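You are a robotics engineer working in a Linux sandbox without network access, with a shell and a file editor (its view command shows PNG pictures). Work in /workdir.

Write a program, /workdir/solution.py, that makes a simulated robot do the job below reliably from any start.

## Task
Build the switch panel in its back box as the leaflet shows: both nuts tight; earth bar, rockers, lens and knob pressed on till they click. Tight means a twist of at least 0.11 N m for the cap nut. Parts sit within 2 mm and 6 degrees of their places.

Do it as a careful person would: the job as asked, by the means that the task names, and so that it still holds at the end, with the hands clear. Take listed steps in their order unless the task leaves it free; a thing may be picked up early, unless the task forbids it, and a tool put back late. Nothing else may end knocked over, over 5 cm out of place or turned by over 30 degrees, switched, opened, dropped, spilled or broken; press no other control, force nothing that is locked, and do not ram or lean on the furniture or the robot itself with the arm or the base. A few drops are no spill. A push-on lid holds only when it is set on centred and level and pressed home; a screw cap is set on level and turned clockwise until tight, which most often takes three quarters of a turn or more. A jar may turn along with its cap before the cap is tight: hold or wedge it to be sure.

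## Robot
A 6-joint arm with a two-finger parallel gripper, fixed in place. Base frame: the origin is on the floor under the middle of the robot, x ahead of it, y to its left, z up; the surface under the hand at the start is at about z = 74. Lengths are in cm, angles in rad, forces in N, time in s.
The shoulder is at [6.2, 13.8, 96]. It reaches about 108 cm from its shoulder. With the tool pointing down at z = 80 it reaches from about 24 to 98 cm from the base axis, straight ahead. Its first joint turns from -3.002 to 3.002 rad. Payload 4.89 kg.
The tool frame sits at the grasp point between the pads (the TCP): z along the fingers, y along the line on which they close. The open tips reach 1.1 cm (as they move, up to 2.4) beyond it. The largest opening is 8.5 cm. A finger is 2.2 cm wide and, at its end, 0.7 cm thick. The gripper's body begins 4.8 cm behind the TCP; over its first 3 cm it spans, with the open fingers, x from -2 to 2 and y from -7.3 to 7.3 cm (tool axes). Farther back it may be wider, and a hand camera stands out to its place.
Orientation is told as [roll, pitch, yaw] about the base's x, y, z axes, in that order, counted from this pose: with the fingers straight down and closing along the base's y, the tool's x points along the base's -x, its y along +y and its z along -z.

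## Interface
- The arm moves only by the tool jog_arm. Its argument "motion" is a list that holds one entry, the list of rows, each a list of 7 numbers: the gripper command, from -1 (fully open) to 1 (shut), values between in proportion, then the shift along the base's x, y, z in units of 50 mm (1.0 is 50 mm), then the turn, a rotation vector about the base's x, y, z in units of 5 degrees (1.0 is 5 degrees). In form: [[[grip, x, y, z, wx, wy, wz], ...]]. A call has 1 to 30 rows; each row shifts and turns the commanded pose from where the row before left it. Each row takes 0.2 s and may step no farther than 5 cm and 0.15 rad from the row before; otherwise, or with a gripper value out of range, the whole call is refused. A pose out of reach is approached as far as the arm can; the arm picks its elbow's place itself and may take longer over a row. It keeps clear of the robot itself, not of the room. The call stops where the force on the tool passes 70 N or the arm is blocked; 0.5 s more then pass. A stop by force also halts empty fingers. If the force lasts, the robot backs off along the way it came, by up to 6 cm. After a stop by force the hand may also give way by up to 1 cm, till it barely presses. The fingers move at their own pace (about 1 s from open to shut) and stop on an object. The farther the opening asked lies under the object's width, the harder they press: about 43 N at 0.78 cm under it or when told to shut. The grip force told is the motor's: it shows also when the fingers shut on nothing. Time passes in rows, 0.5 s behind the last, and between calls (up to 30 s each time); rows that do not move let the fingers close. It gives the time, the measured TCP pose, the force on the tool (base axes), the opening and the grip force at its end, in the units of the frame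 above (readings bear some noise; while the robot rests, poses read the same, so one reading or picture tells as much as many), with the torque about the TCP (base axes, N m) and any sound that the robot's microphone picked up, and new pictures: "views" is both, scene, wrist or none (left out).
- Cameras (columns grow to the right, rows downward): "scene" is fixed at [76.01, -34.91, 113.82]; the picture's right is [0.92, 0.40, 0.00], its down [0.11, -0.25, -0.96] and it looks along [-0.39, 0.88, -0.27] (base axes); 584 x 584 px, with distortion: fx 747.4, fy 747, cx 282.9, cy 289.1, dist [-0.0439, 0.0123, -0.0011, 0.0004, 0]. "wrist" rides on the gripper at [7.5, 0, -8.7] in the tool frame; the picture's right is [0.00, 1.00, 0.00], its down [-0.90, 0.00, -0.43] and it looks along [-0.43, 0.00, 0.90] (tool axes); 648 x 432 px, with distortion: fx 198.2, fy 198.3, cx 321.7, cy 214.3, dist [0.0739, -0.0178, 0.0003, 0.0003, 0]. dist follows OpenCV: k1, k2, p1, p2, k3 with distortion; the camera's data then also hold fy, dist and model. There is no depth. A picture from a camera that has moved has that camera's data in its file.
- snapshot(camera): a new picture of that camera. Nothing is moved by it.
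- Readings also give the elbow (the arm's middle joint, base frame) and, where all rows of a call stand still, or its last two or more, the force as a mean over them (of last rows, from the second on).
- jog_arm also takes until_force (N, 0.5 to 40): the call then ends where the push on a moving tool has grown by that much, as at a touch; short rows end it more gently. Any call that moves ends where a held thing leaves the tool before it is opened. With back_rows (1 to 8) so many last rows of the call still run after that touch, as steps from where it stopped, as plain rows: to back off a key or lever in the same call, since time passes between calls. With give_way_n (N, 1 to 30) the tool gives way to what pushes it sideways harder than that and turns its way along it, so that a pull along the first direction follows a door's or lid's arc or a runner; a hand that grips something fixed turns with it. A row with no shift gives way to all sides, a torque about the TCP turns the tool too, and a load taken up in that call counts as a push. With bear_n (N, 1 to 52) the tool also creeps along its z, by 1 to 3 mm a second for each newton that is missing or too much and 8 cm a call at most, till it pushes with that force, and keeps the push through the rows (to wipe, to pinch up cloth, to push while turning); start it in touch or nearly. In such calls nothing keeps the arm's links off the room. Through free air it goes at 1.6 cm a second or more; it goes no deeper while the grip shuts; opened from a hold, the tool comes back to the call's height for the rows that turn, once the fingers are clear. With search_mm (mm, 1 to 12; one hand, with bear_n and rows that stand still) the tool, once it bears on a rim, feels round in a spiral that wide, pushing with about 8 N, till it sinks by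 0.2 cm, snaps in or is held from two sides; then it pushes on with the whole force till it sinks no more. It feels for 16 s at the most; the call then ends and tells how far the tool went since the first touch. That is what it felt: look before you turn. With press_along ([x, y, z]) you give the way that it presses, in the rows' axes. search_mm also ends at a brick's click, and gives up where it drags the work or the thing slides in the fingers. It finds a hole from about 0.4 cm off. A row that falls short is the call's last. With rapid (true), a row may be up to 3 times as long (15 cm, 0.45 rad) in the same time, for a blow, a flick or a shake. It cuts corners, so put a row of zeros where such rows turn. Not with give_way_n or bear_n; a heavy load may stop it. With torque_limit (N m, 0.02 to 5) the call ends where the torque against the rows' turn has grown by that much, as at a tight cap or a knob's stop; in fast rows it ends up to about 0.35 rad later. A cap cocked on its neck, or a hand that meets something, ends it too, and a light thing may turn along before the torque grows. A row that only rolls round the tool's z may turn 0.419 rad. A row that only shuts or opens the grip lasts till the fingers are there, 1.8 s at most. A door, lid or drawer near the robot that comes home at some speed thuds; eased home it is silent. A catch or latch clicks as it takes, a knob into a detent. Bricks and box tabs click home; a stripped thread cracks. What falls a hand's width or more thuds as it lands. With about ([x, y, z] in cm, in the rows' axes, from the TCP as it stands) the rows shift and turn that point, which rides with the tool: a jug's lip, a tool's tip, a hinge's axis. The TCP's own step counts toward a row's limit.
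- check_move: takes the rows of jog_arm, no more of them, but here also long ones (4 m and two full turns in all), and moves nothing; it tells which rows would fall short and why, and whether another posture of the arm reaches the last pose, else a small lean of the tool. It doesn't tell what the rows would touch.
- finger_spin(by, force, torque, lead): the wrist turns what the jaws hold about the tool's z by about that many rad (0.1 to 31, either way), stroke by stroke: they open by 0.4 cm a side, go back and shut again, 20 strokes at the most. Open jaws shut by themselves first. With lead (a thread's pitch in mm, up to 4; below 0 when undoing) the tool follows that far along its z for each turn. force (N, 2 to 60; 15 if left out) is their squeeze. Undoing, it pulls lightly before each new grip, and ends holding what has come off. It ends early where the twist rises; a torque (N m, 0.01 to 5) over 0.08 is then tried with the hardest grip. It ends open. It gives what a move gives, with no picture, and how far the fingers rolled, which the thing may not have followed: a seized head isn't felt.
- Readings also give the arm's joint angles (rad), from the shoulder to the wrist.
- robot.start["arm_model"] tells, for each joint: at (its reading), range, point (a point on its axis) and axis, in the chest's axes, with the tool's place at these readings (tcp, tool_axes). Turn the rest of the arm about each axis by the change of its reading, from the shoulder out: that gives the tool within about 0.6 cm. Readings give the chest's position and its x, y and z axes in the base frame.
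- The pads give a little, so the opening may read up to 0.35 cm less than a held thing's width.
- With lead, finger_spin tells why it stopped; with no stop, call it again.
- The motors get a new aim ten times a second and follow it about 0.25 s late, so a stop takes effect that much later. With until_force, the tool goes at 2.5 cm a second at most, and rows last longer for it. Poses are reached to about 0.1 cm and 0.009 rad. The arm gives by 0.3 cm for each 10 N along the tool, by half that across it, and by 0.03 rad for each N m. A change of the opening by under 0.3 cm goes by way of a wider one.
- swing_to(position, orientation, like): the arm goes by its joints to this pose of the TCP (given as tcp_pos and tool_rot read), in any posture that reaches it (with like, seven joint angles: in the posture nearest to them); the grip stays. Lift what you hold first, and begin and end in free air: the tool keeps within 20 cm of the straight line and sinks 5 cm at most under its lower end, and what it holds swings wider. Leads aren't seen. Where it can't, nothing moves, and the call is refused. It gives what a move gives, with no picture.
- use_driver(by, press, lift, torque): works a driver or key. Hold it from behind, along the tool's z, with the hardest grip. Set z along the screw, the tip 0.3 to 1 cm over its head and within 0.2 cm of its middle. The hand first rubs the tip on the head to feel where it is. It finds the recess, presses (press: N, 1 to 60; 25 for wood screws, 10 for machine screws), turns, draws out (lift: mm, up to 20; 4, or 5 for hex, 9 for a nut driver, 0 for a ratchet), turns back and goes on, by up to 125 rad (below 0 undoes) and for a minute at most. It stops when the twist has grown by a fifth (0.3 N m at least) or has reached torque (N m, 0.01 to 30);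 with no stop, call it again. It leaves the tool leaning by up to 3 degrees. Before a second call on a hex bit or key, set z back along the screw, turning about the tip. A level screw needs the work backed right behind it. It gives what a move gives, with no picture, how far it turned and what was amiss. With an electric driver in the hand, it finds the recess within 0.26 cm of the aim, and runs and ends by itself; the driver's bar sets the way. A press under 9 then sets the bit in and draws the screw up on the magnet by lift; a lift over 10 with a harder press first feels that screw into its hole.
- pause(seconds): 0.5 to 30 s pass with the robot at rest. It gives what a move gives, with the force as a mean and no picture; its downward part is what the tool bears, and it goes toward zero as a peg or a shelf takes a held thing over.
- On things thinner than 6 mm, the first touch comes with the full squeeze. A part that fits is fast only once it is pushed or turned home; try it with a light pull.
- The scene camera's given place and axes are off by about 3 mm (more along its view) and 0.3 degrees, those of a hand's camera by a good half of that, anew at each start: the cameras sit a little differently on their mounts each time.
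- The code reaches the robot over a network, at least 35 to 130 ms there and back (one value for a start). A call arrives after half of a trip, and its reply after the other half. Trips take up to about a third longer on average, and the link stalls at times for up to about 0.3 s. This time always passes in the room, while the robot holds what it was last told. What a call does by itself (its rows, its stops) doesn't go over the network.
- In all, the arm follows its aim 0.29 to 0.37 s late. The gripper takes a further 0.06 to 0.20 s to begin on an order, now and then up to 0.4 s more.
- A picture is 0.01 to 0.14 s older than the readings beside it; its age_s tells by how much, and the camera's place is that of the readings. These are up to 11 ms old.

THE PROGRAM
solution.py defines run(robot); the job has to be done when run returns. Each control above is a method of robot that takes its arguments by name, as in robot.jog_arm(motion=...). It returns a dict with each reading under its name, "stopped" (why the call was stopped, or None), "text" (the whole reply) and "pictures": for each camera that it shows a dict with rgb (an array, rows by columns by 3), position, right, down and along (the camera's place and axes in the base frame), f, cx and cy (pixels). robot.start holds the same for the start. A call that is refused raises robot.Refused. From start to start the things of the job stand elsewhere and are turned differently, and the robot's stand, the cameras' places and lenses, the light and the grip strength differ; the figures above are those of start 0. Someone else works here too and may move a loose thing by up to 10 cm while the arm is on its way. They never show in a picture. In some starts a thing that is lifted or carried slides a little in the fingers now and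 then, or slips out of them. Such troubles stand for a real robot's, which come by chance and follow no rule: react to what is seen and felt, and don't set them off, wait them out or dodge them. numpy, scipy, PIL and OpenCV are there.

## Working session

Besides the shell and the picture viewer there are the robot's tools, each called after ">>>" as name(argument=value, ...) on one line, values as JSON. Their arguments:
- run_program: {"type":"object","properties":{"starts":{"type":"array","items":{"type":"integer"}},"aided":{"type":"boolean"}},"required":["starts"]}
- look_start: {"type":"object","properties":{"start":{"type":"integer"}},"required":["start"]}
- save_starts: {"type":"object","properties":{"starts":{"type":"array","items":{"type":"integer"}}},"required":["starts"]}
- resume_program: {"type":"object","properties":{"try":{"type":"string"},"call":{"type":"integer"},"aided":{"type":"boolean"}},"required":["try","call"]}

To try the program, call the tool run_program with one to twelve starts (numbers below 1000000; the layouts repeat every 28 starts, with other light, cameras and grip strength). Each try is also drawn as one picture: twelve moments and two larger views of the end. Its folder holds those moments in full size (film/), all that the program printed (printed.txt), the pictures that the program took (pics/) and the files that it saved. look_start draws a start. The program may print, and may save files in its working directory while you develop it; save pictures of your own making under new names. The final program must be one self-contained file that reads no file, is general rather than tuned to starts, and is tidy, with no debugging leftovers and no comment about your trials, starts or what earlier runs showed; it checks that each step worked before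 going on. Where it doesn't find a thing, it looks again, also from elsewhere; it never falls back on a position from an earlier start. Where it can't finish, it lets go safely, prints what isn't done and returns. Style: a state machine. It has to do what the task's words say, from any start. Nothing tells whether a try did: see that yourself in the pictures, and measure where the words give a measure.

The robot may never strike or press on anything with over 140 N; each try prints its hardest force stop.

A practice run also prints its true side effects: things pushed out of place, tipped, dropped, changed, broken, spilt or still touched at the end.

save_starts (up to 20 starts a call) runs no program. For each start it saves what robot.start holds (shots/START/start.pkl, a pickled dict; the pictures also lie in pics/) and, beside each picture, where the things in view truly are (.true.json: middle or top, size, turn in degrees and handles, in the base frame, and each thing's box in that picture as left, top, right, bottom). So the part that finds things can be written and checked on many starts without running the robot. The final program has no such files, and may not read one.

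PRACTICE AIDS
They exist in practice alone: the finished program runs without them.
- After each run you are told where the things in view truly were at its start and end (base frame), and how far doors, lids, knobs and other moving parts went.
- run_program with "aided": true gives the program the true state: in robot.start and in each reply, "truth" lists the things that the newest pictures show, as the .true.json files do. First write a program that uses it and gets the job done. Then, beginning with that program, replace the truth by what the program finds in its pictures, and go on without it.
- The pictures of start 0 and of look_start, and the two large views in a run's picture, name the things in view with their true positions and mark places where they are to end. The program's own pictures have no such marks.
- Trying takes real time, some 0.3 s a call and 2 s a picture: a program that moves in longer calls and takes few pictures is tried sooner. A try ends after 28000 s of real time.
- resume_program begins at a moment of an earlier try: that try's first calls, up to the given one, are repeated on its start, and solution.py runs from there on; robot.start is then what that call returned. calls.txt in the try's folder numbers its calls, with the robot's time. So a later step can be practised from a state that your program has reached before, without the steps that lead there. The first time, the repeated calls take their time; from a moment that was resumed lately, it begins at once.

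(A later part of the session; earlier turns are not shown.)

```bash
cd /workdir && cat src/c_view.py src/d_find.py
```

```text
# ---------------------------------------------------------------- pictures

# Log brightness, log red/green and log blue/green against the bench top, then the spread of
# the brightness and that of the tint.
COLOURS = {
    'bench': (-0.10, 0.00, 0.00, 0.35, 0.06),
    'white': (0.48, 0.21, -0.17, 0.16, 0.06),
    'cream': (0.25, 0.26, -0.31, 0.25, 0.05),
    'grey': (-0.10, 0.18, -0.16, 0.22, 0.06),
    'black': (-1.10, 0.19, -0.12, 0.40, 0.09),
    'blue': (-0.45, -0.11, 0.32, 0.40, 0.11),
    'orange': (-0.30, 0.80, -0.85, 0.40, 0.17),
    'red': (-1.00, 1.45, -0.20, 0.50, 0.33),
    'green': (-0.35, -0.25, -0.45, 0.40, 0.18),
    'brass': (0.15, 0.22, -0.70, 0.30, 0.14),
    'wood': (-0.15, 0.52, -0.55, 0.35, 0.11),
}


def sample(image, pixels, how=cv2.INTER_LINEAR):
    """The image's values at a two-dimensional array of pixel positions."""
    return cv2.remap(image, pixels.astype(np.float32), None, how)


class View:
    """A picture with its camera. The mount is a correction of the camera's given pose."""

    def __init__(self, picture, tool=None, width=OPEN, mount=np.eye(4)):
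        self.image = np.asarray(picture['rgb'], np.float32)[..., :3]
        axes = Rotation.from_matrix(np.array([picture[axis] for axis in ('right', 'down', 'along')], float).T)
        self.given = frame(picture['position'], axes.as_matrix())
        self.pose = self.given @ mount
        self.focal = np.array([picture['f'], picture.get('fy', picture['f'])], float)
        self.centre = np.array([picture['cx'], picture['cy']], float) - 0.5
        self.distortion = np.array(picture.get('dist', np.zeros(5)), float)
        self.tool, self.width = tool, width
        self._colours = None

    @property
    def eye(self):
        return self.pose[:3, 3]

    def project(self, points, pose=None):
        """Pixel positions of points; those far outside the field of view get a position off the picture."""
        local = apply(inverse(self.pose if pose is None else pose), points)
        depth = np.maximum(local[..., 2], 1e-3)
        x, y = local[..., 0] / depth, local[..., 1] / depth
        square = x * x + y * y
        k1, k2, p1, p2, k3 = self.distortion
        gain = 1 + square * (k1 + square * (k2 + square * k3))
        bent = np.stack([x * gain + 2 * p1 * x * y + p2 * (square + 2 * x * x),
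                         y * gain + 2 * p2 * x * y + p1 * (square + 2 * y * y)], -1)
        return np.where(square[..., None] < 3.2, bent * self.focal + self.centre, -100.0)

    def shows(self, points):
        """Which of the points are in the picture and not behind the hand."""
        pixels = self.project(points)
        shown = ((pixels > 4) & (pixels < np.array(self.image.shape[1::-1]) - 5)).all(1)
        if self.tool is not None:
            back = inverse(self.tool)
            shown[shown] = ~crosses(finger_blocks(self.width), apply(back, points[shown]), apply(back, self.eye), 0.12)
        return shown

    def colour(self, *names):
        """For each pixel, the chance that it has one of these colours."""
        if self._colours is None:
            self._colours = self._sort_colours()
        return sum(self._colours[name].astype(np.float32) for name in names) / 255

    def _sort_colours(self):
        red, green, blue = np.log(cv2.GaussianBlur(self.image, (0, 0), 0.6) + 4).transpose(2, 0, 1)
        warm, cool = red - green, blue - green
        bench = (warm < -0.05) & (cool > 0) & (cool - warm > 0.14) & (cool - warm < 0.62) & (green > 3.9)
        if bench.sum() < 200:
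            return {name: np.zeros(green.shape, np.uint8) for name in COLOURS}
        counts, warms, cools = np.histogram2d(warm[bench], cool[bench], 50, [[-0.5, 0], [0, 0.5]])
        row, column = np.unravel_index(cv2.GaussianBlur(counts, (0, 0), 2).argmax(), counts.shape)
        warm, cool = warm - float(warms[row]) - 0.005, cool - float(cools[column]) - 0.005
        bench = ((np.hypot(warm, cool) < 0.06) & (green > 3.7)).astype(np.float32)

        def spread(image):
            return cv2.resize(cv2.GaussianBlur(cv2.resize(image, (40, 30), interpolation=cv2.INTER_AREA), (0, 0), 3),
                              image.shape[::-1])

        bright = green - (spread(green * bench) + 0.02 * np.median(green[bench > 0])) / (spread(bench) + 0.02)
        distance = np.array([((bright - level) / light) ** 2 + ((warm - a) ** 2 + (cool - b) ** 2) / tint ** 2
                             for level, a, b, light, tint in COLOURS.values()], np.float32)
        chance = np.exp(-0.5 * (distance - distance.min(0).clip(None, 16)).clip(None, 60))
        chance *= 255 / chance.sum(0).clip(1)
        return dict(zip(COLOURS, chance.astype(np.uint8)))

    def covered_by(self, things, margin=0.1):
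        """A mask of the pixels that these things take up."""
        mask = np.zeros(self.image.shape[:2], np.uint8)
        for thing in things:
            for low, high in thing.kind.shape.bounds():
                cuts = np.linspace(low[0] - margin, high[0] + margin, 2 + int((high[0] - low[0]) / 5))
                for ends in zip(cuts, cuts[1:]):
                    corners = [(x, y, z) for x in ends for y in (low[1] - margin, high[1] + margin)
                               for z in (low[2], high[2])]
                    pixels = self.project(apply(thing.pose, corners))
                    if pixels.min() > -100:
                        cv2.fillConvexPoly(mask, cv2.convexHull(pixels.round().astype(np.int32)), 1)
        return mask

    def edge_offsets(self, pixels, normals, reach):
        """How far along each normal the nearest clear edge lies, and how strong it is."""
        steps = np.arange(-reach - 1, reach + 1.01, 0.25)
        across = pixels[:, None] + steps[None, :, None] * normals[:, None]
        along = (normals[:, ::-1] * (-1, 1))[:, None]
        profile = sum(sample(self.image, across + side * along, cv2.INTER_CUBIC) for side in (-1, 0, 1)) / 3
        slope = np.linalg.norm(profile[:, 4:] - profile[:, :-4], axis=2)
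        steps, middle = steps[3:-3], slope[:, 1:-1]
        peaks = np.where((middle >= slope[:, :-2]) & (middle > slope[:, 2:]), middle * np.exp(-(steps / reach) ** 2), 0)
        best, rows = peaks.argmax(1), np.arange(len(pixels))
        before, top, after = (slope[rows, best + k] for k in range(3))
        shift = 0.125 * (before - after) / np.minimum(before - 2 * top + after, -1e-6)
        return steps[best] + shift.clip(-0.25, 0.25), np.where(peaks.max(1) > 0, top, 0)


# ---------------------------------------------------------------- finding things

ON_BENCH = (0, 1, 5)
ANY_WAY = (0, 1, 2, 3, 4, 5)


def edge_misses(shape, pose, view, reach, others):
    """The shape's edge points in a view, their normals there, and how far off the picture's edges are."""
    points, tangents = shape.edges(apply(inverse(pose), view.eye))
    world = apply(pose, points)
    shown = view.shows(world)
    for other in others:
        back = inverse(other.pose)
        shown &= ~other.kind.shape.hides(apply(back, world), apply(back, view.eye), 0.03)
    if shown.sum() < 5:
        return None
    world = world[shown]
    pixels = view.project(world)
    way = view.project(apply(pose, (points + 0.01 * tangents)[shown])) - pixels
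    normals = way[:, ::-1] * (1, -1) / np.linalg.norm(way, axis=1, keepdims=True).clip(1e-9)
    span = max(1.3, reach * view.focal[0] / np.linalg.norm(pose[:3, 3] - view.eye))
    return (world, pixels, normals, span) + view.edge_offsets(pixels, normals, span)


def fit_edges(shape, pose, views, free=ON_BENCH, reaches=(0.3, 0.2, 0.12, 0.06, 0.06), others=(), calibrate=False):
    """Moves a pose, and if asked the camera's mount, until the shape's edges lie on those of the pictures.

    Returns the pose and the share of its edge points that lie on an edge.
    """
    small, support = 1e-4, 0.0
    steps = np.eye(6) * small
    stiffness = np.array([1, 1, 1, 3, 3, 3.0])
    damping = np.diag(np.r_[stiffness[list(free)], 4 * stiffness if calibrate else []])
    for reach in reaches:
        rows, misses, weights, scales = [], [], [], []
        for view in views:
            found = edge_misses(shape, pose, view, reach, others)
            if found is None:
                continue
            world, pixels, normals, span, offsets, strength = found
            moved = [view.project(apply(pose @ nudge(steps[k]) @ inverse(pose), world)) for k in free]
            if calibrate:
                moved += [view.project(world, view.pose @ nudge(step)) for step in steps]
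            rows.append(np.stack([((there - pixels) * normals).sum(1) / small for there in moved], 1))
            misses.append(offsets)
            weights.append(np.where(strength > 4, strength.clip(None, 30) / 30, 0))
            scales.append(np.full(len(offsets), max(0.3, span / 5)))
        if not rows:
            return pose, 0.0
        rows, misses, weights, scales = map(np.concatenate, (rows, misses, weights, scales))
        weights = weights * (abs(rows).max(1) < 1e4)
        trust = weights
        for _ in range(8):
            change = np.linalg.solve(rows.T @ (rows * trust[:, None]) + damping, rows.T @ (misses * trust))
            left = misses - rows @ change
            trust = weights / (1 + (left / scales) ** 2)
        step = np.zeros(6)
        step[list(free)] = change[:len(free)]
        pose = pose @ nudge(step)
        if calibrate:
            for view in views:
                view.pose = view.pose @ nudge(change[len(free):])
        support = np.mean((abs(left) < 0.6) & (weights > 0))
    return pose, support


class Chart:
    """A level grid of cells around a pose, onto which pictures are laid."""

    def __init__(self, pose, half_x, half_y, cell=0.2):
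        self.pose, self.cell = pose, cell
        self.x, self.y = np.meshgrid(np.arange(-half_x, half_x, cell), np.arange(-half_y, half_y, cell))

    def colour(self, views, names, z, known=()):
        """The share of these colours at a height, steep and near views first, and where any view sees."""
        points = apply(self.pose, np.dstack([self.x, self.y, np.full(self.x.shape, z)]))
        coarse = points[1::3, 1::3]
        total, weights = np.zeros(self.x.shape), np.zeros(self.x.shape)
        for view in views:
            way = view.eye - coarse
            weight = view.shows(coarse.reshape(-1, 3)).reshape(coarse.shape[:2]) * way[..., 2] ** 2 / (way ** 2).sum(2) ** 2
            if weight.any():
                pixels = view.project(points)
                weight = cv2.resize(weight, self.x.shape[::-1], interpolation=cv2.INTER_NEAREST) * (pixels.min(2) > 0)
                weight *= 1 - sample(view.covered_by(known), pixels, cv2.INTER_NEAREST)
                total += weight * sample(view.colour(*names), pixels)
                weights += weight
        return (total / (weights + 1e-12)).astype(np.float32), (weights > 0).astype(np.float32)

    def mean(self, image, outer, inner, yaw, rounded=False):
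        """The image's mean between two rectangles or circles around each cell."""
        count = int(np.hypot(*outer) / self.cell) + 1
        x, y = np.meshgrid(*[np.arange(-count, count + 1) * self.cell] * 2)
        x, y = abs(x * np.cos(yaw) + y * np.sin(yaw)), abs(y * np.cos(yaw) - x * np.sin(yaw))

        def within(half):
            depth = half[0] - np.hypot(x, y) if rounded else np.minimum(half[0] - x, half[1] - y)
            return (depth / self.cell + 0.5).clip(0, 1) * (half[0] > 0)

        kernel = within(outer) - within(inner)
        return cv2.filter2D(image, -1, (kernel / kernel.sum()).astype(np.float32), borderType=cv2.BORDER_CONSTANT)

    def peaks(self, scores, yaws, least, count, spacing):
        """The best poses, with their scores, from one image of scores for each yaw."""
        best, which = np.max(scores, 0), np.argmax(scores, 0)
        found = []
        while len(found) < count and best.max() > least:
            cell = np.unravel_index(best.argmax(), best.shape)
            found.append((self.pose @ flat(self.x[cell], self.y[cell], 0, yaws[which[cell]]), float(best[cell])))
            best[np.hypot(self.x - self.x[cell], self.y - self.y[cell]) < spacing] = -1
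        return found


def box_guesses(view, pose, half_x, half_y):
    """Likely poses of the box: a dark top on a wooden base that stands on the bench."""
    chart = Chart(pose, half_x, half_y, 0.4)
    dark, wood, bench = (chart.colour([view], names, z)[0]
                         for names, z in ((('black',), 4.0), (('wood', 'brass'), 1.0), (('bench',), 0.0)))
    yaws = np.arange(0, np.pi, 0.06)
    scores = [chart.mean(dark, (10.4, 2.7), (0, 0), yaw) * chart.mean(wood, (12.5, 4.1), (10.9, 3.1), yaw)
              * (chart.mean(bench, (14.5, 6), (13, 4.6), yaw) + 0.2) for yaw in yaws]
    return chart.peaks(scores, yaws, 0.03, 2, 12)


def top_guesses(kind, views, chart, known, count):
    """Likely poses of a kind, from the colour and size of its top face."""
    half, height = np.array(kind.face[:2]), kind.face[2]
    colour, seen = chart.colour(views, kind.colours, height, known)
    yaws = [0.0] if kind.round else np.linspace(0, np.pi, int(8 + 4 * half.max()), endpoint=False)
    scores = []
    for yaw in yaws:
        face, ring = (half - 0.08, kind.hole, yaw, kind.round), (half + 0.8, half + 0.2, yaw, kind.round)
        scores.append(chart.mean(colour, *face) / chart.mean(seen, *face).clip(0.7)
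                      - chart.mean(colour, *ring) / chart.mean(seen, *ring).clip(0.3))
    return chart.peaks(scores, yaws, 0.25, count, 1.5 * half.min() + 0.5)


def match_outline(kind, pose, views, known):
    """The poses near a guess that put a part's outline best on what is not bench, best first."""
    half = np.array(kind.face[:2])
    body = kind.shape.points[::max(1, len(kind.shape.points) // 70)]
    body = body - np.c_[0.06 * np.sign(body[:, :2]), np.zeros(len(body))]
    angle = np.linspace(0, 2 * np.pi, 24, endpoint=False)
    rim = np.c_[np.cos(angle), np.sin(angle)]
    if not kind.round:
        rim /= abs(rim).max(1, keepdims=True)
    face, ring = (np.c_[rim * (half + grown), np.full(len(rim), kind.face[2])] for grown in (-0.15, 0.25))
    shifts = np.stack(np.meshgrid(*[np.arange(-1.05, 1.1, 0.15)] * 2, [0.0]), -1).reshape(-1, 1, 3)
    turns = [0.0] if kind.round else np.arange(-7, 8) * 0.13 / max(1, half.max() / 2) ** 1.3
    scores = np.zeros((len(turns), len(shifts)))
    for view in views:
        covered = view.covered_by(known) > 0
        solid = cv2.GaussianBlur(np.where(covered, 0.6, 1 - view.colour('bench')).astype(np.float32), (0, 0), 1)
        top = cv2.GaussianBlur(np.where(covered, 0.5, view.colour(*kind.colours)).astype(np.float32), (0, 0), 1)
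        for points, image, weight in ((body, solid, 0.0 if kind is NUT else 2.0), (face, top, 1.0), (ring, top, -0.5)):
            shown = view.shows(apply(pose, points))
            if shown.any():
                for row, yaw in enumerate(turns):
                    pixels = view.project(apply(pose @ flat(0, 0, 0, yaw), points[shown]) + shifts)
                    scores[row] += weight * sample(image, pixels).sum(1) / len(points)
    return [flat(*shifts[scores[row].argmax(), 0]) @ pose @ flat(0, 0, 0, turns[row])
            for row in np.argsort(-scores.max(1))[:3]]


def likeness(thing, views, known):
    """How well the pictures show the part's colour on its top face, and the bench round about it."""
    kind, half = thing.kind, np.array(thing.kind.face[:2])
    chart = Chart(thing.pose, *(half + 1.8), 0.1)
    x, y = abs(chart.x), abs(chart.y)
    out = np.hypot(x, y) - half[0] if kind.round else np.maximum(x - half[0], y - half[1])

    def share(cells, names, z, hidden):
        colour, seen = chart.colour(views, names, z, hidden)
        return colour[cells].sum() / max(seen[cells].sum(), 0.2 * cells.sum())

    face = share((out < -0.1) & ((x > kind.hole[0]) | (y > kind.hole[1])), kind.colours, kind.face[2], known)
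    spill = share((out > 0.25) & (out < 0.9), kind.colours, kind.face[2], known + [thing])
    bench = share((out > 0.4) & (out < 1.8), ('bench',), 0.0, known + [thing])
    return max(0.0, face - spill) * np.clip((bench - 0.25) / 0.4, 0, 1)


def best_views(views, thing, count=3):
    """The nearest and steepest of the views that show a thing."""
    middle = apply(thing.pose, [(0, 0, thing.kind.face[2])])
    return sorted((view for view in views if view.shows(middle)[0]),
                  key=lambda view: np.sum((view.eye - middle) ** 2) / (view.eye[2] - TABLE))[:count]


def refit(kind, pose, views, known):
    """A part on the bench fitted from a pose close to it, with a score for how well the pictures show it."""
    others = [thing for thing in known if apart(thing.pose, pose) < 24]
    pose, support = fit_edges(kind.shape, pose, views, ON_BENCH[:2] if kind.round else ON_BENCH, others=others)
    return Thing(kind, pose, support * likeness(Thing(kind, pose), views, others))


def find(kind, views, chart, known, count):
    """Parts of a kind on the chart, best first; known things are left out of the pictures."""
    found = []
    for guess, _ in top_guesses(kind, views, chart, known, count):
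        near = best_views(views, Thing(kind, guess))
        fits = [refit(kind, pose, near, known) for pose in match_outline(kind, guess, near, known)]
        found.append(max(fits, key=lambda thing: thing.score))
    found.sort(key=lambda thing: -thing.score)
    return [thing for rank, thing in enumerate(found)
            if all(apart(thing.pose, better.pose) > 1.6 * min(kind.face[:2]) for better in found[:rank])]


def facing_robot(pose):
    """The box's pose with its y pointing away from the robot."""
    return pose if pose[:2, 1] @ pose[:2, 3] > 0 else pose @ flat(0, 0, 0, np.pi)
```

```bash
cd /workdir && cat src/e_plan.py src/f_arm.py
```

```text
# ---------------------------------------------------------------- room to move

class Bench:
    """The bench around the box: where its top is, and how high other things stand on and by it."""
    HALF = np.array([64.0, 44.0])
    COARSE, FINE = 0.4, 0.1

    def __init__(self, box, views, things):
        self.back = inverse(box)
        chart = Chart(box, *self.HALF, self.COARSE)
        top = np.max([chart.colour([view], ('bench',), 0.0, things)[0] for view in views], 0) > 0.5
        under = self._stamp(np.zeros(top.shape, np.float32), self.COARSE, things, 0.9, whole=True) > 0
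        top = cv2.morphologyEx((top | under).astype(np.uint8), cv2.MORPH_OPEN, np.ones((3, 3), np.uint8))
        top = cv2.morphologyEx(top, cv2.MORPH_CLOSE, np.ones((3, 3), np.uint8))
        labels = cv2.connectedComponents(top, connectivity=4)[1]
        self.top = labels == np.bincount(labels[top > 0]).argmax()
        self.inside = cv2.distanceTransform(self.top.astype(np.uint8), cv2.DIST_L2, 3) * self.COARSE

        # What breaks the top is a low thing, unless it joins what stands at the back: then it is the
        # foot of a board that leans back, such as the leaflet. Where there is no top at all is a wall.
        behind_edge = np.logical_or.accumulate(self.top)
        labels = cv2.connectedComponents((behind_edge & ~self.top).astype(np.uint8))[1]
        board = np.logical_or.accumulate(np.isin(labels, labels[-1]) & (labels > 0))
        heights = np.where(board, 1.9 * self.COARSE * board.cumsum(0), 3.0 * (labels > 0)).astype(np.float32)
        heights = cv2.dilate(cv2.morphologyEx(heights, cv2.MORPH_CLOSE, np.ones((1, 15))), np.ones((1, 3)))
        heights[np.flatnonzero(self.top.sum(1) * self.COARSE > 6)[-1] - 1:] = 99
        wall = self.top.sum(0) * self.COARSE < 10
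        heights[:, np.convolve(wall, np.ones(7), 'same') > 0] = 99
        self.fixed = cv2.resize(heights, None, fx=4, fy=4, interpolation=cv2.INTER_NEAREST)
        self.front = chart.y[np.median(self.top.argmax(0)[~wall]).astype(int), 0]
        self.ends = chart.x[0, ~wall][[0, -1]]

    def _cells(self, points, cell):
        return (apply(self.back, points)[..., :2] + self.HALF) / cell

    def _stamp(self, heights, cell, things, margin, whole=False):
        slabs = []
        for thing in things:
            bounds = np.array(thing.kind.shape.bounds())
            for low, high in [(bounds[:, 0].min(0), bounds[:, 1].max(0))] if whole else bounds:
                corners = apply(thing.pose, list(product(*zip(low - margin, high + margin))))
                slabs.append((corners[:, 2].max() - margin - TABLE, corners))
        for height, corners in slabs:
            cells = cv2.convexHull(self._cells(corners, cell).round().astype(np.int32))[:, 0]
            (left, top), (right, bottom) = cells.min(0).clip(0), cells.max(0) + 1
            window = heights[top:bottom, left:right]
            if window.size:
                np.maximum(window, cv2.fillConvexPoly(np.zeros_like(window), cells - (left, top), height), out=window)
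        return heights

    def heights(self, things, margin):
        """The map of heights with these things on it, each grown sideways by the margin."""
        return self._stamp(self.fixed.copy(), self.FINE, things, margin)

    def _read(self, image, points, cell):
        cells = self._cells(points, cell).round().astype(int).clip(0, np.array(image.shape[::-1]) - 1)
        return image[cells[..., 1], cells[..., 0]]

    def overlap(self, heights, pose, points):
        """By how much a body would have to rise to clear the map."""
        world = apply(pose, points)
        return (self._read(heights, world, self.FINE) + TABLE - world[:, 2]).max()

    def room(self, points):
        """How far each point is from the nearest edge of the free top."""
        return self._read(self.inside, points, self.COARSE)

    def route(self, start, goal, points, things, gap, floor, hub):
        """Tool poses that rise, pass over everything by the gap and sink to the goal; None if there are none."""
        heights = self.heights(things, 1.2)
        if apart(start, goal) > 2:      # a loose part may have been moved into the way
            heights = np.maximum(heights, floor)
        keep, take = start[:3, :3], goal[:3, :3]
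        for stops in ([], [frame(goal[:3, 3], keep)], [frame(start[:3, 3], take)], [frame(hub, keep), frame(hub, take)]):
            path = [start]
            for stop in stops + [goal]:
                path += way(path[-1], stop)
            lifts = np.array([max(0.0, self.overlap(heights, pose, points) + gap) for pose in path])
            order = np.arange(len(path))
            lifts = (lifts - 1.2 * (abs(order - order[:, None]) - 1).clip(0)).max(1)
            path = [raised(pose, lift) for pose, lift in zip(path, lifts)]
            if lifts.max() < 16 and all(reachable(pose, -0.4) for pose in path):
                return way(start, path[0], 1.0) + path[:1] + path + path[-1:] + way(path[-1], goal, 1.0)
        return None


@dataclass
class Hold:
    """A way to hold a part: a point on it, the turn of the fingers from its y, and their height."""
    width: float
    tips: float
    x: float = 0.0
    y: float = 0.0
    yaw: float = 0.0
    tilt: float = 0.0
    fitting: bool = False   # the part can be fitted from this hold

    def tool(self, part):
        spot = apply(part, (self.x, self.y, 0.0))
        pose = tool_pose(spot, heading(part) + self.yaw, self.tilt)
        along = pose[:3, 2]
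        pose[:3, 3] += UP * (self.tips + 1.1 * abs(np.sin(self.tilt))) + along * (0.4, 0.4, 0)
        pose[:3, 3] -= along * tip_length(self.width)
        return pose


def fitting_holds(kind):
    yaws = np.arange(24) * np.pi / 12 if kind.round else (0.0, np.pi)
    return [Hold(kind.width, kind.tips, yaw=yaw, fitting=True) for yaw in yaws]


def moving_holds(kind, tilt):
    """Holds that are good enough to move a part to a better place."""
    if kind.round:
        spots = [(kind.width, 0.2, aside * np.cos(yaw), aside * np.sin(yaw), yaw)
                 for yaw in np.arange(12) * np.pi / 12 for aside in (0, -0.5, 0.5)]
    elif kind in (GRID, COVER):
        spots = [(kind.width, 0.15, x, 0, 0) for x in (0, -3, 3, -6, 6)]
        if kind is COVER:
            spots += [(0.9, 0.15, x, y, 0) for x in (0, -4, 4) for y in (-2.44, 2.44)]
            spots += [(2.84, 0.15, x, 0, np.pi / 2) for x in (-9.27, 9.27)]
        spots = spots if abs(tilt) < 0.3 else []
    else:
        half_x, half_y, height = kind.face
        tips = 2.15 if height > 3 else 0.2
        spots = [(kind.width, tips, share * half_x, 0, 0) for share in (0, -0.6, 0.6)]
        spots += [(2 * half_x, tips, 0, share * half_y, np.pi / 2) for share in (0, -0.6, 0.6)]
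    return [Hold(width, tips, x, y, yaw + flip, tilt) for width, tips, x, y, yaw in spots for flip in (0, np.pi)]


def hover_height(kind, hold):
    return max(2.5, kind.face[2] + 2.2 - hold.tips)


def choose_hold(bench, part, others, holds, margins=(1.0, 0.5, 0.2), spare=0.0):
    """The hold with the most room around it and the opening to go down with, or None."""
    tools = [(hold, hold.tool(part.pose)) for hold in holds]
    tools = [(hold, tool) for hold, tool in tools
             if reachable(tool, spare) and reachable(raised(tool, hover_height(part.kind, hold)), spare)]
    tools.sort(key=lambda pair: abs(posture(pair[1])[2]) + 4 * np.hypot(pair[0].x, pair[0].y))
    for margin in margins if tools else ():
        heights = bench.heights(others, margin)
        for play in (1.6, 0.8):
            for hold, tool in tools:
                opening = round(min(hold.width + play, OPEN), 1)
                if bench.overlap(heights, tool, hand_points(hold.width, opening)) < -0.05:
                    return hold, opening
    return None


def choose_moving_hold(bench, part, others):
    for margins, tilt in product(((1.0, 0.5), (0.2,)), (0.0, 0.26, 0.52, 0.78)):
        holds = moving_holds(part.kind, tilt) + (moving_holds(part.kind, -tilt) if tilt else [])
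        choice = choose_hold(bench, part, others, holds, margins, spare=0.5)
        if choice:
            return choice
    return None


def parking_place(bench, part, held, width, others, shunned):
    """The nearest free pose on the bench from which the held part can be taken up again for fitting."""
    here, grip = part.pose, inverse(held)
    outline = skin(part.kind.shape.bounds(), 0.6)
    level = flat(*here[:2, 3], TABLE, heading(here))
    steps = sorted(product(np.arange(-44, 45, 2.0), repeat=2), key=lambda step: np.hypot(*step))
    for space in (2.5, 1.0):
        heights = bench.heights(others, space)
        for step, yaw in product(steps, (0, 0.6, -0.6, np.pi / 2, -np.pi / 2)):
            place = flat(*step) @ level @ flat(0, 0, 0, yaw)
            if (bench.room(apply(place, outline)).min() > space + 1 and bench.overlap(heights, place, outline) < 0.05
                    and all(apart(place, thing.pose) > 7 + thing.kind.face[0] + part.kind.face[0] for thing in shunned)
                    and reachable(raised(place @ grip, 5), 3)
                    and bench.overlap(heights, raised(place @ grip, 0.3), hand_points(round(width + 1.2, 1))) < 0
                    and choose_hold(bench, Thing(part.kind, place), others, fitting_holds(part.kind), (1.0,), 3)):
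                return place
    return None



# ---------------------------------------------------------------- the arm

SHUT = 0.0


def capped(vector, limit):
    return vector * min(1.0, limit / (np.linalg.norm(vector) + 1e-12))


class Arm:
    """The arm's rows shift its commanded pose, which is followed here as the aim."""

    def __init__(self, robot):
        self.robot = robot
        self.mount = np.eye(4)
        self.clicks = 0
        self._take(robot.start)
        self.aim, self.opening = self.pose, OPEN

    def _take(self, reply):
        self.reply = reply
        self.pose = frame(reply['tcp_pos'], Rotation.from_euler('xyz', reply['tool_rot']).as_matrix() @ HAND_DOWN)
        self.width = reply['width']
        self.clicks += any(line.startswith('heard') and ('snap' in line or 'click' in line)
                           for line in reply['text'].splitlines())

    def _check_aim(self):
        """At rest the commanded pose lies within the arm's resolution of the measured one."""
        shift, twist = self.aim[:3, 3] - self.pose[:3, 3], turn_between(self.pose, self.aim)
        self.aim = frame(self.pose[:3, 3] + np.r_[capped(shift[:2], 0.07), capped(shift[2:], 0.07)],
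                         turn(capped(twist, 0.007)) @ self.pose[:3, :3])

    def follow(self, poses, rest=3, **options):
        """Goes through the poses and rests; tells whether it got there without a stop."""
        grip = 1 - 2 * self.opening / OPEN
        poses = poses + (poses[-1:] or [self.aim]) * rest
        for first in range(0, len(poses), 30):
            ends = poses[first:first + 30]
            rows = [[grip, *(end[:3, 3] - start[:3, 3]) / 5, *np.degrees(turn_between(start, end)) / 5]
                    for start, end in zip([self.aim] + ends, ends)]
            self._take(self.robot.jog_arm(motion=[np.array(rows).tolist()], **options))
            self.aim = self.pose if self.reply['stopped'] else ends[-1]
            if self.reply['stopped']:
                return False
        if rest:
            self._check_aim()
        return True

    def move(self, goal, stride=2.5, **options):
        return self.follow(way(self.aim, goal, stride), **options)

    def rise(self, height):
        return self.move(raised(self.aim, height), 1.0)

    def grip(self, opening):
        self.opening = min(opening, OPEN)
        self.follow([], rest=4)

    def settle(self, goal):
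        """Takes out what is left of the way to a pose; tells whether nothing stopped it."""
        for _ in range(3):
            if np.linalg.norm(goal[:3, 3] - self.aim[:3, 3]) + 4 * np.linalg.norm(turn_between(self.aim, goal)) < 0.02:
                break
            if not self.move(goal, 0.6):
                return False
        return True

    def feel(self, goal, force, stride):
        """Goes slowly to a pose; tells whether it touched something on the way."""
        return not self.move(goal, stride, rest=0, until_force=force)

    def press(self, force, **options):
        self.follow([], rest=8, bear_n=force, press_along=[0, 0, -1], **options)

    def ease(self):
        """Takes the push off the tool."""
        push = self.reply['ft_force'][2]
        if push > 2:
            self.rise(0.03 * (push - 1))

    def spin(self, angle, torque, lead):
        """Turns what the fingers hold; returns the twist that ended it, or 0."""
        self._take(self.robot.finger_spin(by=angle, force=25, torque=torque, lead=lead))
        self.aim, self.opening = self.pose, min(self.width, OPEN)
        reason = self.reply['stopped'] or ''
        slipped = re.search(r'at about (\S+) N m', reason)
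        return torque if 'torque asked for' in reason else float(slipped.group(1)) if slipped else 0.0

    def look(self):
        return View(self.robot.snapshot(camera='wrist')['pictures']['wrist'], self.pose, self.width, self.mount)
```

```bash
cd /workdir && cat src/g_job.py; cat hook.py; cat build.sh
```

```text
# ---------------------------------------------------------------- the job

class State(Enum):
    LOCATE = auto()
    SURVEY = auto()
    CHOOSE = auto()
    APPROACH = auto()
    SEARCH = auto()
    GRASP = auto()
    PARK = auto()
    CARRY = auto()
    INSERT = auto()
    TIGHTEN = auto()
    RELEASE = auto()
    INSPECT = auto()
    GIVE_UP = auto()
    DONE = auto()


GOOD_SCORE = 0.3


class Job:
    def __init__(self, robot):
        self.robot, self.arm = robot, Arm(robot)
        self.steps = [(kind, slot) for kind in LEAFLET for slot in kind.slots]
        self.box = self.bench = None
        self.loose, self.fitted = [], []
        self.part = self.hold = self.opening = None
        self.shunned = []       # parts that the one in work is moved away from
        self.held = None        # the part's pose in the tool frame
        self.calibrated = False
        self.tries = Counter()

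    def run(self):
        state = State.LOCATE
        while state is not State.DONE:
            self.tries[state] += 1
            state = getattr(self, state.name.lower())()

    # ------------------------------------------------------------ helpers

    def around(self):
        """Everything known, except the part in work."""
        return [thing for thing in [self.box] + self.fitted + self.loose if thing is not self.part]

    def over_box(self, x, y, z, yaw=0.0, tilt=0.0):
        """A tool pose in the box's frame; with no yaw the camera is on the robot's side."""
        return tool_pose(apply(self.box.pose, (x, y, z)), heading(self.box.pose) + np.pi / 2 + yaw, tilt)

    def place(self, height):
        """The pose of the part in work at its place, with its underside at a height."""
        return self.box.pose @ flat(self.steps[0][1], 0, height)

    def travel(self, goal, opening=None):
        arm = self.arm
        arm.opening = arm.opening if opening is None else opening
        if self.held is None:
            points, gap = hand_points(round(min(arm.width, OPEN), 1), round(arm.opening, 1)), 2.0
        else:
            part = apply(self.held, skin(self.part.kind.shape.bounds(), 0.6))
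            points, gap = np.vstack([hand_points(self.hold.width), part]), 1.0
        hub = apply(self.box.pose, (0, -12, 12))
        floor = max([0.0] + [thing.kind.height for thing in self.loose if thing is not self.part or self.held is None])
        path = self.bench.route(arm.aim, goal, points, self.around(), gap, floor, hub)
        return path is not None and arm.follow(path)

    def look_from(self, x, y, z, yaw=0.0, tilt=0.0):
        """A picture from a pose over the bench, or from as near to it as there is room and reach."""
        heights = self.bench.heights(self.around(), 1.0)
        for share in np.linspace(1, 0, 25):
            pose = self.over_box(x * share, y * share - 12 * (1 - share), z, yaw, tilt)
            if reachable(pose, 1.5) and self.bench.overlap(heights, pose, hand_points(OPEN)) < -1.5:
                self.travel(pose, OPEN)
                break
        return self.arm.look()

    def holding(self):
        return -0.4 < self.arm.width - self.hold.width < 0.25

    def sight(self, view, reach):
        """The part in work as a picture shows it, where it was or within reach of there; else None."""
        kind, pose, others = self.part.kind, self.part.pose, self.around()
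        found = [refit(kind, start, [view], others) for start in [pose] + match_outline(kind, pose, [view], others)]
        if max(thing.score for thing in found) < 0.55:
            found += find(kind, [view], Chart(pose, reach, reach, 0.15), others, 3)
        best = max(found, key=lambda thing: thing.score - 0.01 * apart(thing.pose, pose))
        return best if best.score > GOOD_SCORE else None

    def stayed(self, seen):
        """Takes over the part's pose as seen; tells whether that is where it was thought to be."""
        before, kind = self.part.pose, self.part.kind
        yaw = 0.0 if kind.round else wrap(heading(seen.pose) - heading(before), np.pi)
        self.part.pose = flat(*seen.pose[:3, 3], heading(before) + yaw)
        return apart(before, seen.pose) < 0.45 and abs(yaw) < 0.1

    # ------------------------------------------------------------ states

    def locate(self):
        """Finds the box with the fixed camera, or by turning the hand camera round the base."""
        arm = self.arm
        scene = View(self.robot.snapshot(camera='scene')['pictures']['scene'])
        guesses = [facing_robot(pose) for pose, _ in box_guesses(scene, flat(55, 0, TABLE), 55, 100)[:1]]
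        for guess in guesses + [flat(70 * np.cos(a), 70 * np.sin(a), TABLE, a - np.pi / 2) for a in (0, 0.7, -0.7)]:
            self.box = Thing(BOX, guess)
            lookout = next((pose for pose in (self.over_box(0, -back, 30) for back in range(8, 60, 2))
                            if reachable(pose, 2)), arm.pose)
            arm.move(lookout, 3.5)
            view = arm.look()
            for pose, _ in box_guesses(view, guess, 36, 30):
                pose, support = fit_edges(BOX.shape, facing_robot(pose), [view], reaches=(0.8, 0.5, 0.3, 0.2, 0.1))
                if support > 0.55:
                    self.box.pose = pose
                    self.bench = Bench(pose, [view], [self.box])
                    self.overview = view
                    return State.SURVEY
        print('The back box was not found.')
        return State.GIVE_UP

    def survey(self):
        """Looks over the whole bench and lists the loose parts. The first time, it also measures the box."""
        if self.tries[State.SURVEY] > 4:
            return State.GIVE_UP
        shift = 5 * (self.tries[State.SURVEY] - 1)
        self.part = None
        views = [self.look_from(x, y, 22, tilt=tilt) for x, y, tilt in (
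            (-26, -20, 0), (shift, -20, 0), (26 + shift, -20, 0), (26, 4, 0.25), (-shift, 4, 0.25), (-26, 4, 0.25))]
        if not self.calibrated:
            close = [self.look_from(x, y, 9.5, yaw, tilt) for x, y, yaw, tilt in (
                (-3, 0, np.pi / 2, 0), (0, 3, 0, 0), (0, 0, 0, 0.5), (3, 0, -np.pi / 2, 0))]
            self.box.pose, support = fit_edges(BOX.shape, self.box.pose, views + close + [self.overview], calibrate=True,
                                               reaches=(0.45, 0.4, 0.3, 0.2, 0.12) + (0.06,) * 4)
            if support < 0.6:
                return State.SURVEY
            self.arm.mount, self.calibrated = inverse(views[0].given) @ views[0].pose, True
        middle, half = np.mean(self.bench.ends), np.ptp(self.bench.ends) / 2
        chart = Chart(self.box.pose @ flat(middle, self.bench.front + 25), half, 26)
        self.loose = []
        for group, kind in product([views] + [[view] for view in views], PLAINEST_FIRST):
            missing = sum(wanted is kind for wanted, _ in self.steps) - sum(thing.kind is kind for thing in self.loose)
            if missing:
                found = find(kind, group, chart, self.around(), missing + 2)
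                self.loose += [thing for thing in found[:missing] if thing.score > GOOD_SCORE]
        self.bench = Bench(self.box.pose, views, self.around())
        return State.CHOOSE

    def choose(self):
        """Picks the part for the next step and a hold on it."""
        if not self.steps:
            return State.INSPECT
        if self.tries[State.CHOOSE] > 14:
            return State.GIVE_UP
        kind = self.steps[0][0]
        parts = sorted((thing for thing in self.loose if thing.kind is kind), key=lambda thing: -thing.score)
        if not parts:
            return State.SURVEY
        for self.part, self.shunned, choice in self.options(parts):
            if choice:
                self.hold, self.opening = choice
                return State.APPROACH
        print(f'There is no room to take the {kind.name}.')
        return State.SURVEY

    def options(self, parts):
        """Holds to fit one of the parts, else to move one, else to move a neighbour that is in its way."""
        def without(*things):
            return [thing for thing in [self.box] + self.fitted + self.loose if thing not in things]

        for part in parts:
            yield part, [], choose_hold(self.bench, part, without(part), fitting_holds(part.kind))
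        for part in parts:
            yield part, [], choose_moving_hold(self.bench, part, without(part))
        for part in parts:
            near = sorted((thing for thing in self.loose if thing is not part), key=lambda thing: apart(thing.pose, part.pose))
            for count, other in enumerate(near[:4], 1):
                if choose_moving_hold(self.bench, part, without(part, *near[:count])):
                    yield other, [part], choose_moving_hold(self.bench, other, without(other))

    def approach(self):
        """Goes over the part and looks whether it is still there."""
        hover = raised(self.hold.tool(self.part.pose), hover_height(self.part.kind, self.hold))
        if not self.travel(hover, self.opening):
            self.arm.rise(2)
            return State.SEARCH
        view = self.arm.look()
        seen = self.sight(view, 12)
        if seen is None:
            return State.SEARCH
        if not self.stayed(seen):
            return State.CHOOSE
        return State.SURVEY if not self.tries[State.SURVEY] and self.crowded(view) > 0.2 else State.GRASP

    def crowded(self, view):
        """The share of the bench under the fingers that something unknown covers."""
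        pads = [block(1.1, 0.7, 0, 0, y=side * (self.opening / 2 + 0.7)) for side in (-1, 1)]
        points = apply(self.hold.tool(self.part.pose), skin(pads, 0.2) + UP * tip_length(self.opening))
        points[:, 2] = TABLE
        pixels = view.project(points)[None]
        unknown = (1 - view.colour('bench')) * (1 - view.covered_by(self.around() + [self.part], 0.3))
        return np.mean(sample(unknown, pixels)[0] * view.shows(points) * (self.bench.room(points) > 1))

    def search(self):
        """Looks for a part that is not where it was, from higher up and from other sides."""
        x, y = apply(inverse(self.box.pose), self.part.pose[:3, 3])[:2]
        for back, aside in ((0, 0), (-8, 7), (7, -7)):
            seen = self.sight(self.look_from(x + aside, y + back, 17), 22)
            if seen:
                self.stayed(seen)
                return State.CHOOSE
        return State.SURVEY

    def grasp(self):
        """Goes down around the part, looks once more and shuts the fingers."""
        arm, tool = self.arm, self.hold.tool(self.part.pose)
        height = hover_height(self.part.kind, self.hold)
        arm.settle(raised(tool, height))
        touched = arm.feel(tool, 4, 0.25)
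        if not touched:
            arm.follow([], rest=2)
            seen = self.sight(arm.look(), 3)
            if self.stayed(seen) if seen else self.tries[State.GRASP] > 1:
                arm.grip(SHUT)
                if self.holding():
                    self.held = centred(inverse(arm.pose) @ self.part.pose, self.part.kind, self.hold)
                    self.note('gripped')
                    return State.CARRY if self.hold.fitting else State.PARK
                arm.grip(self.opening)
        arm.move(raised(tool, height), 1.0)
        return (State.SURVEY if touched else State.SEARCH) if self.tries[State.GRASP] % 2 == 0 else State.APPROACH

    def park(self):
        """Sets the held part down where it can be taken up well."""
        arm = self.arm
        self.part.pose = arm.pose @ self.held
        place = parking_place(self.bench, self.part, self.held, self.hold.width, self.around(), self.shunned)
        if place is None:
            return State.GIVE_UP
        tool = place @ inverse(self.held)
        arrived = self.travel(raised(tool, 1.6))
        if not self.holding():
            return self.lost()
        if not arrived:
            return State.PARK if self.tries[State.PARK] < 6 else State.GIVE_UP
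        arm.feel(raised(tool, -0.6), 3, 0.12)
        self.let_go(1.2)
        self.part.pose = place
        arm.rise(hover_height(self.part.kind, self.hold))
        return State.CHOOSE

    def let_go(self, play):
        self.arm.ease()
        self.arm.grip(self.hold.width + play)
        self.held = None

    def lost(self):
        print(f'The {self.part.kind.name} slipped out of the fingers.')
        self.part.pose = flat(*self.arm.pose[:2, 3], TABLE)
        self.held = None
        self.arm.grip(self.opening)
        return State.SEARCH

    def fitting_tool(self, height):
        """The tool pose that brings the held part over its place."""
        tools = [self.place(height) @ flat(0, 0, 0, yaw - self.hold.yaw) @ inverse(self.held) for yaw in (0, np.pi)]
        return min(tools, key=lambda tool: abs(posture(tool)[2]))

    def carry(self):
        """Brings the part over its place and looks whether it has slid in the fingers."""
        arm, kind = self.arm, self.part.kind
        arrived = self.travel(self.fitting_tool(max(kind.entry, 4.2) + 1.0))
        if not self.holding():
            return self.lost()
        return State.INSERT if arrived and not self.slid(arm.look()) else State.PARK

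    def slid(self, view):
        """Whether the part lies plainly otherwise in the fingers than it did."""
        grip = view.tool @ self.held @ flat(0, 0, 0, self.hold.yaw)
        fits = [fit_edges(self.part.kind.shape, grip @ flat(x, 0), [view], (0,), (0.2, 0.12, 0.06, 0.06))
                for x in (0, -0.35, 0.35, -0.7, 0.7)]
        pose, support = max(fits, key=lambda fit: fit[1] - 0.25 * (apart(fit[0], grip) > 0.3))
        self.note('held %.2f %.2f' % ((inverse(grip) @ pose)[0, 3], support))
        return apart(pose, grip) > 0.3 or support < 0.3

    def height_left(self):
        return (self.arm.pose @ self.held)[2, 3] - self.place(self.part.kind.seat)[2, 3]

    def insert(self):
        """Lowers the part into its place and presses it home."""
        arm, kind = self.arm, self.part.kind
        arm.settle(self.fitting_tool(max(kind.entry, 4.2) + 1.0))
        self.note('over')
        arm.clicks = 0
        if not arm.feel(self.fitting_tool(kind.entry + 0.3), 3, 0.3):
            arm.feel(self.fitting_tool(kind.seat - 0.4), 3, 0.12)
        self.note('touch')
        allowed = 0.6 if kind is NUT else 0.15
        if kind is not NUT:
            arm.press(10 if kind.clicks else 6)
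            self.note('pressed')
        if self.height_left() > allowed and not arm.clicks:
            arm.press(12, search_mm=3)
            self.note('searched')
        if kind.clicks and not arm.clicks and self.height_left() < 0.5:
            arm.press(18)
        if not self.holding():
            return self.lost()
        if kind is NUT and self.height_left() < 0.72:
            return State.TIGHTEN
        if self.height_left() < (0.7 if arm.clicks else 0.08 if kind.clicks else allowed):
            return State.RELEASE
        arm.move(self.fitting_tool(max(kind.entry, 4.2) + 1.0), 0.5)
        return State.PARK

    def note(self, word):
        pass

    def tighten(self):
        """Runs the nut down with the finger tips just over the modules, then feels how high it stands."""
        arm = self.arm
        arm.ease()
        for _ in range(9):
            twist = arm.spin(13, 0.15, 0.8)
            self.note('spun %.2f %s' % (twist, re.findall('fingers rolled: (\\S+)', arm.reply['text'])))
            if twist >= 0.13:
                break
            if arm.width < NUT.width + 0.4:
                arm.grip(NUT.width + 0.8)
            arm.settle(self.over_stud(NUT.seat + 0.85, NUT.width))
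        arm.grip(NUT.width + 1.0)
        arm.move(self.over_stud(NUT.seat + NUT.height + 1.2, SHUT), 1.0)
        arm.grip(SHUT)
        home = self.over_stud(NUT.seat + NUT.height, SHUT)
        touched = arm.feel(raised(home, -0.4), 3, 0.12)
        over = arm.pose[2, 3] - home[2, 3]
        self.note('probe %.2f' % over)
        arm.rise(1.0)
        if touched and twist >= 0.13 and abs(over) < 0.15:
            return State.RELEASE
        arm.grip(NUT.width + 1.0)
        if not touched or over < -0.2:
            return self.lost()
        if self.tries[State.TIGHTEN] > 2:
            return State.GIVE_UP
        arm.feel(self.over_stud(NUT.seat + 0.85, NUT.width), 4, 0.25)
        return State.TIGHTEN

    def over_stud(self, tips, width):
        """The upright tool pose, turned as the hand is now, with the finger tips at a height over the stud."""
        tool = self.arm.aim
        return tool_pose(self.place(tips + tip_length(width))[:3, 3], np.arctan2(-tool[0, 1], tool[1, 1]))

    def release(self):
        """Lets go, and looks whether the part sits in its place."""
        arm, kind = self.arm, self.part.kind
        self.let_go(0.6 if kind is BAR else 1.0)
        arm.rise(5.5 if kind is BAR else 3.0)
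        self.part.pose = self.place(kind.seat)
        if not (self.seated(arm.look()) or self.seated(self.look_from(self.steps[0][1], 3, 13))):
            return self.lost()
        self.loose.remove(self.part)
        self.fitted.append(self.part)
        self.steps.pop(0)
        self.tries.clear()
        return State.CHOOSE

    def seated(self, view):
        pose, support = fit_edges(self.part.kind.shape, self.part.pose, [view], (0, 1), (0.15, 0.1, 0.06, 0.06),
                                  self.around())
        self.note('seat %s %.2f' % ((inverse(self.part.pose) @ pose)[:2, 3].round(2), support))
        return support > 0.35 and apart(pose, self.part.pose) < 0.3

    def inspect(self):
        self.part = None
        self.look_from(0, 0, 14)
        return State.DONE

    def give_up(self):
        print('Not done: ' + ', '.join(kind.name for kind, _ in self.steps))
        return State.DONE


def centred(held, kind, hold):
    """The pose in the tool frame that a part takes as the fingers shut on it."""
    if not kind.round:
        across = held[:3, :3] @ (-np.sin(hold.yaw), np.cos(hold.yaw), 0)
        held = frame(held[:3, 3], turn(np.cross(across, (0, 1, 0))) @ held[:3, :3])
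    return frame((0, -apply(held, (hold.x, hold.y, 0))[1], 0)) @ held


def run(robot):
    Job(robot).run()


# ---- development hooks
import pickle, time, traceback
np.set_printoptions(suppress=True, linewidth=200)
LOG = []
def _d(a, b):
    d = inverse(a) @ b
    return '%s %s' % (d[:3, 3].round(2), np.degrees(Rotation.from_matrix(d[:3, :3]).as_rotvec()).round(1))
class Spy:
    def __init__(s, rb): s.rb = rb; s.start = rb.start; s.Refused = rb.Refused; s.n = 0; s.truth = None
    def __getattr__(s, k):
        f = getattr(s.rb, k)
        def g(**kw):
            r = f(**kw); s.n += 1
            if r.get('truth'): s.truth = r['truth']
            h = [l for l in r['text'].splitlines() if l.startswith('heard')]
            st = r['stopped'] if r['stopped'] and 'as much as was asked' not in r['stopped'] else ''
            if st or h: print('   [%d] %s F%s w%.2f %s' % (s.n, st.split(';')[0][:110], r['ft_force'], r['width'], h))
            return r
        return g
class Dev(Job):
    def __init__(s, robot):
        super().__init__(robot); look = s.arm.look
        def spy():
            v = look()
            LOG.append(dict(n=robot.n, state=s.now, tool=v.tool, width=v.width, mount=s.arm.mount, held=s.held, truth=robot.truth,
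                            part=s.part and (s.part.kind.name, s.part.pose), box=s.box.pose, slot=s.steps[0][1] if s.steps else None,
                            known=[(t.kind.name, t.pose) for t in s.around()]))
            return v
        s.arm.look = spy
        for st in State:
            n = st.name.lower()
            if hasattr(s, n): setattr(s, n, s.wrap(n, getattr(s, n)))
    def wrap(s, n, f):
        def g():
            s.now = n; r = f()
            if n == 'survey':
                print('box', s.box.pose[:3, 3].round(2), np.degrees(heading(s.box.pose)).round(2), 'mount', _d(np.eye(4), s.arm.mount), [(t.kind.name[:3], round(float(t.score), 2)) for t in s.loose])
            if n == 'choose' and r is State.APPROACH:
                h = s.hold; print('[%d] t%.0f %s @%s %s' % (s.robot.n, s.arm.reply['t'], s.part.kind.name, apply(s.bench.back, s.part.pose[:3, 3])[:2].round(1), 'fit' if h.fitting else 'MOVE w%.1f tilt %.2f' % (h.width, h.tilt)), s.opening)
            elif (n, r.name) not in (('approach', 'GRASP'), ('grasp', 'CARRY'), ('carry', 'INSERT'), ('insert', 'TIGHTEN'), ('tighten', 'RELEASE'), ('grasp', 'PARK'), ('park', 'CHOOSE'), ('insert', 'RELEASE'), ('release', 'CHOOSE')): print('  [%d] %s -> %s' % (s.robot.n, n, r.name))
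            return r
        return g
    def note(s, word):
        if word == 'gripped': s.now = 'gripped'; s.arm.look(); return
        if s.held is None: print('   ' + word); return
        print('   %s left %.2f off %s F%s' % (word, s.height_left(), (inverse(s.place(0)) @ s.arm.pose @ s.held)[:2, 3].round(2), s.arm.reply['ft_force']))
    def crowded(s, v):
        c = super().crowded(v)
        if c > .05: print('   crowded %.2f' % c)
        return c
    def lost(s):
        t = s.arm.reply['t']; print('   LOST at', (inverse(s.box.pose) @ s.arm.pose @ (np.eye(4) if s.held is None else s.held))[:3, 3].round(1), 'from', apply(inverse(s.box.pose), s.part.pose[:3, 3]).round(1))
        return super().lost()
def run(robot):
    t = time.time(); spy = Spy(robot)
    try: Dev(spy).run()
    except Exception: traceback.print_exc(); print(traceback.format_exc())
    pickle.dump(LOG, open('log.pkl', 'wb'))
    print('\n' * 2400)
    print('calls', spy.n, 'real %.0f' % (time.time() - t), 'cpu %.0f' % time.process_time())
#!/bin/bash
cd /workdir; cat src/[a-z]_*.py > sol.py; cat sol.py hook.py > solution.py
```

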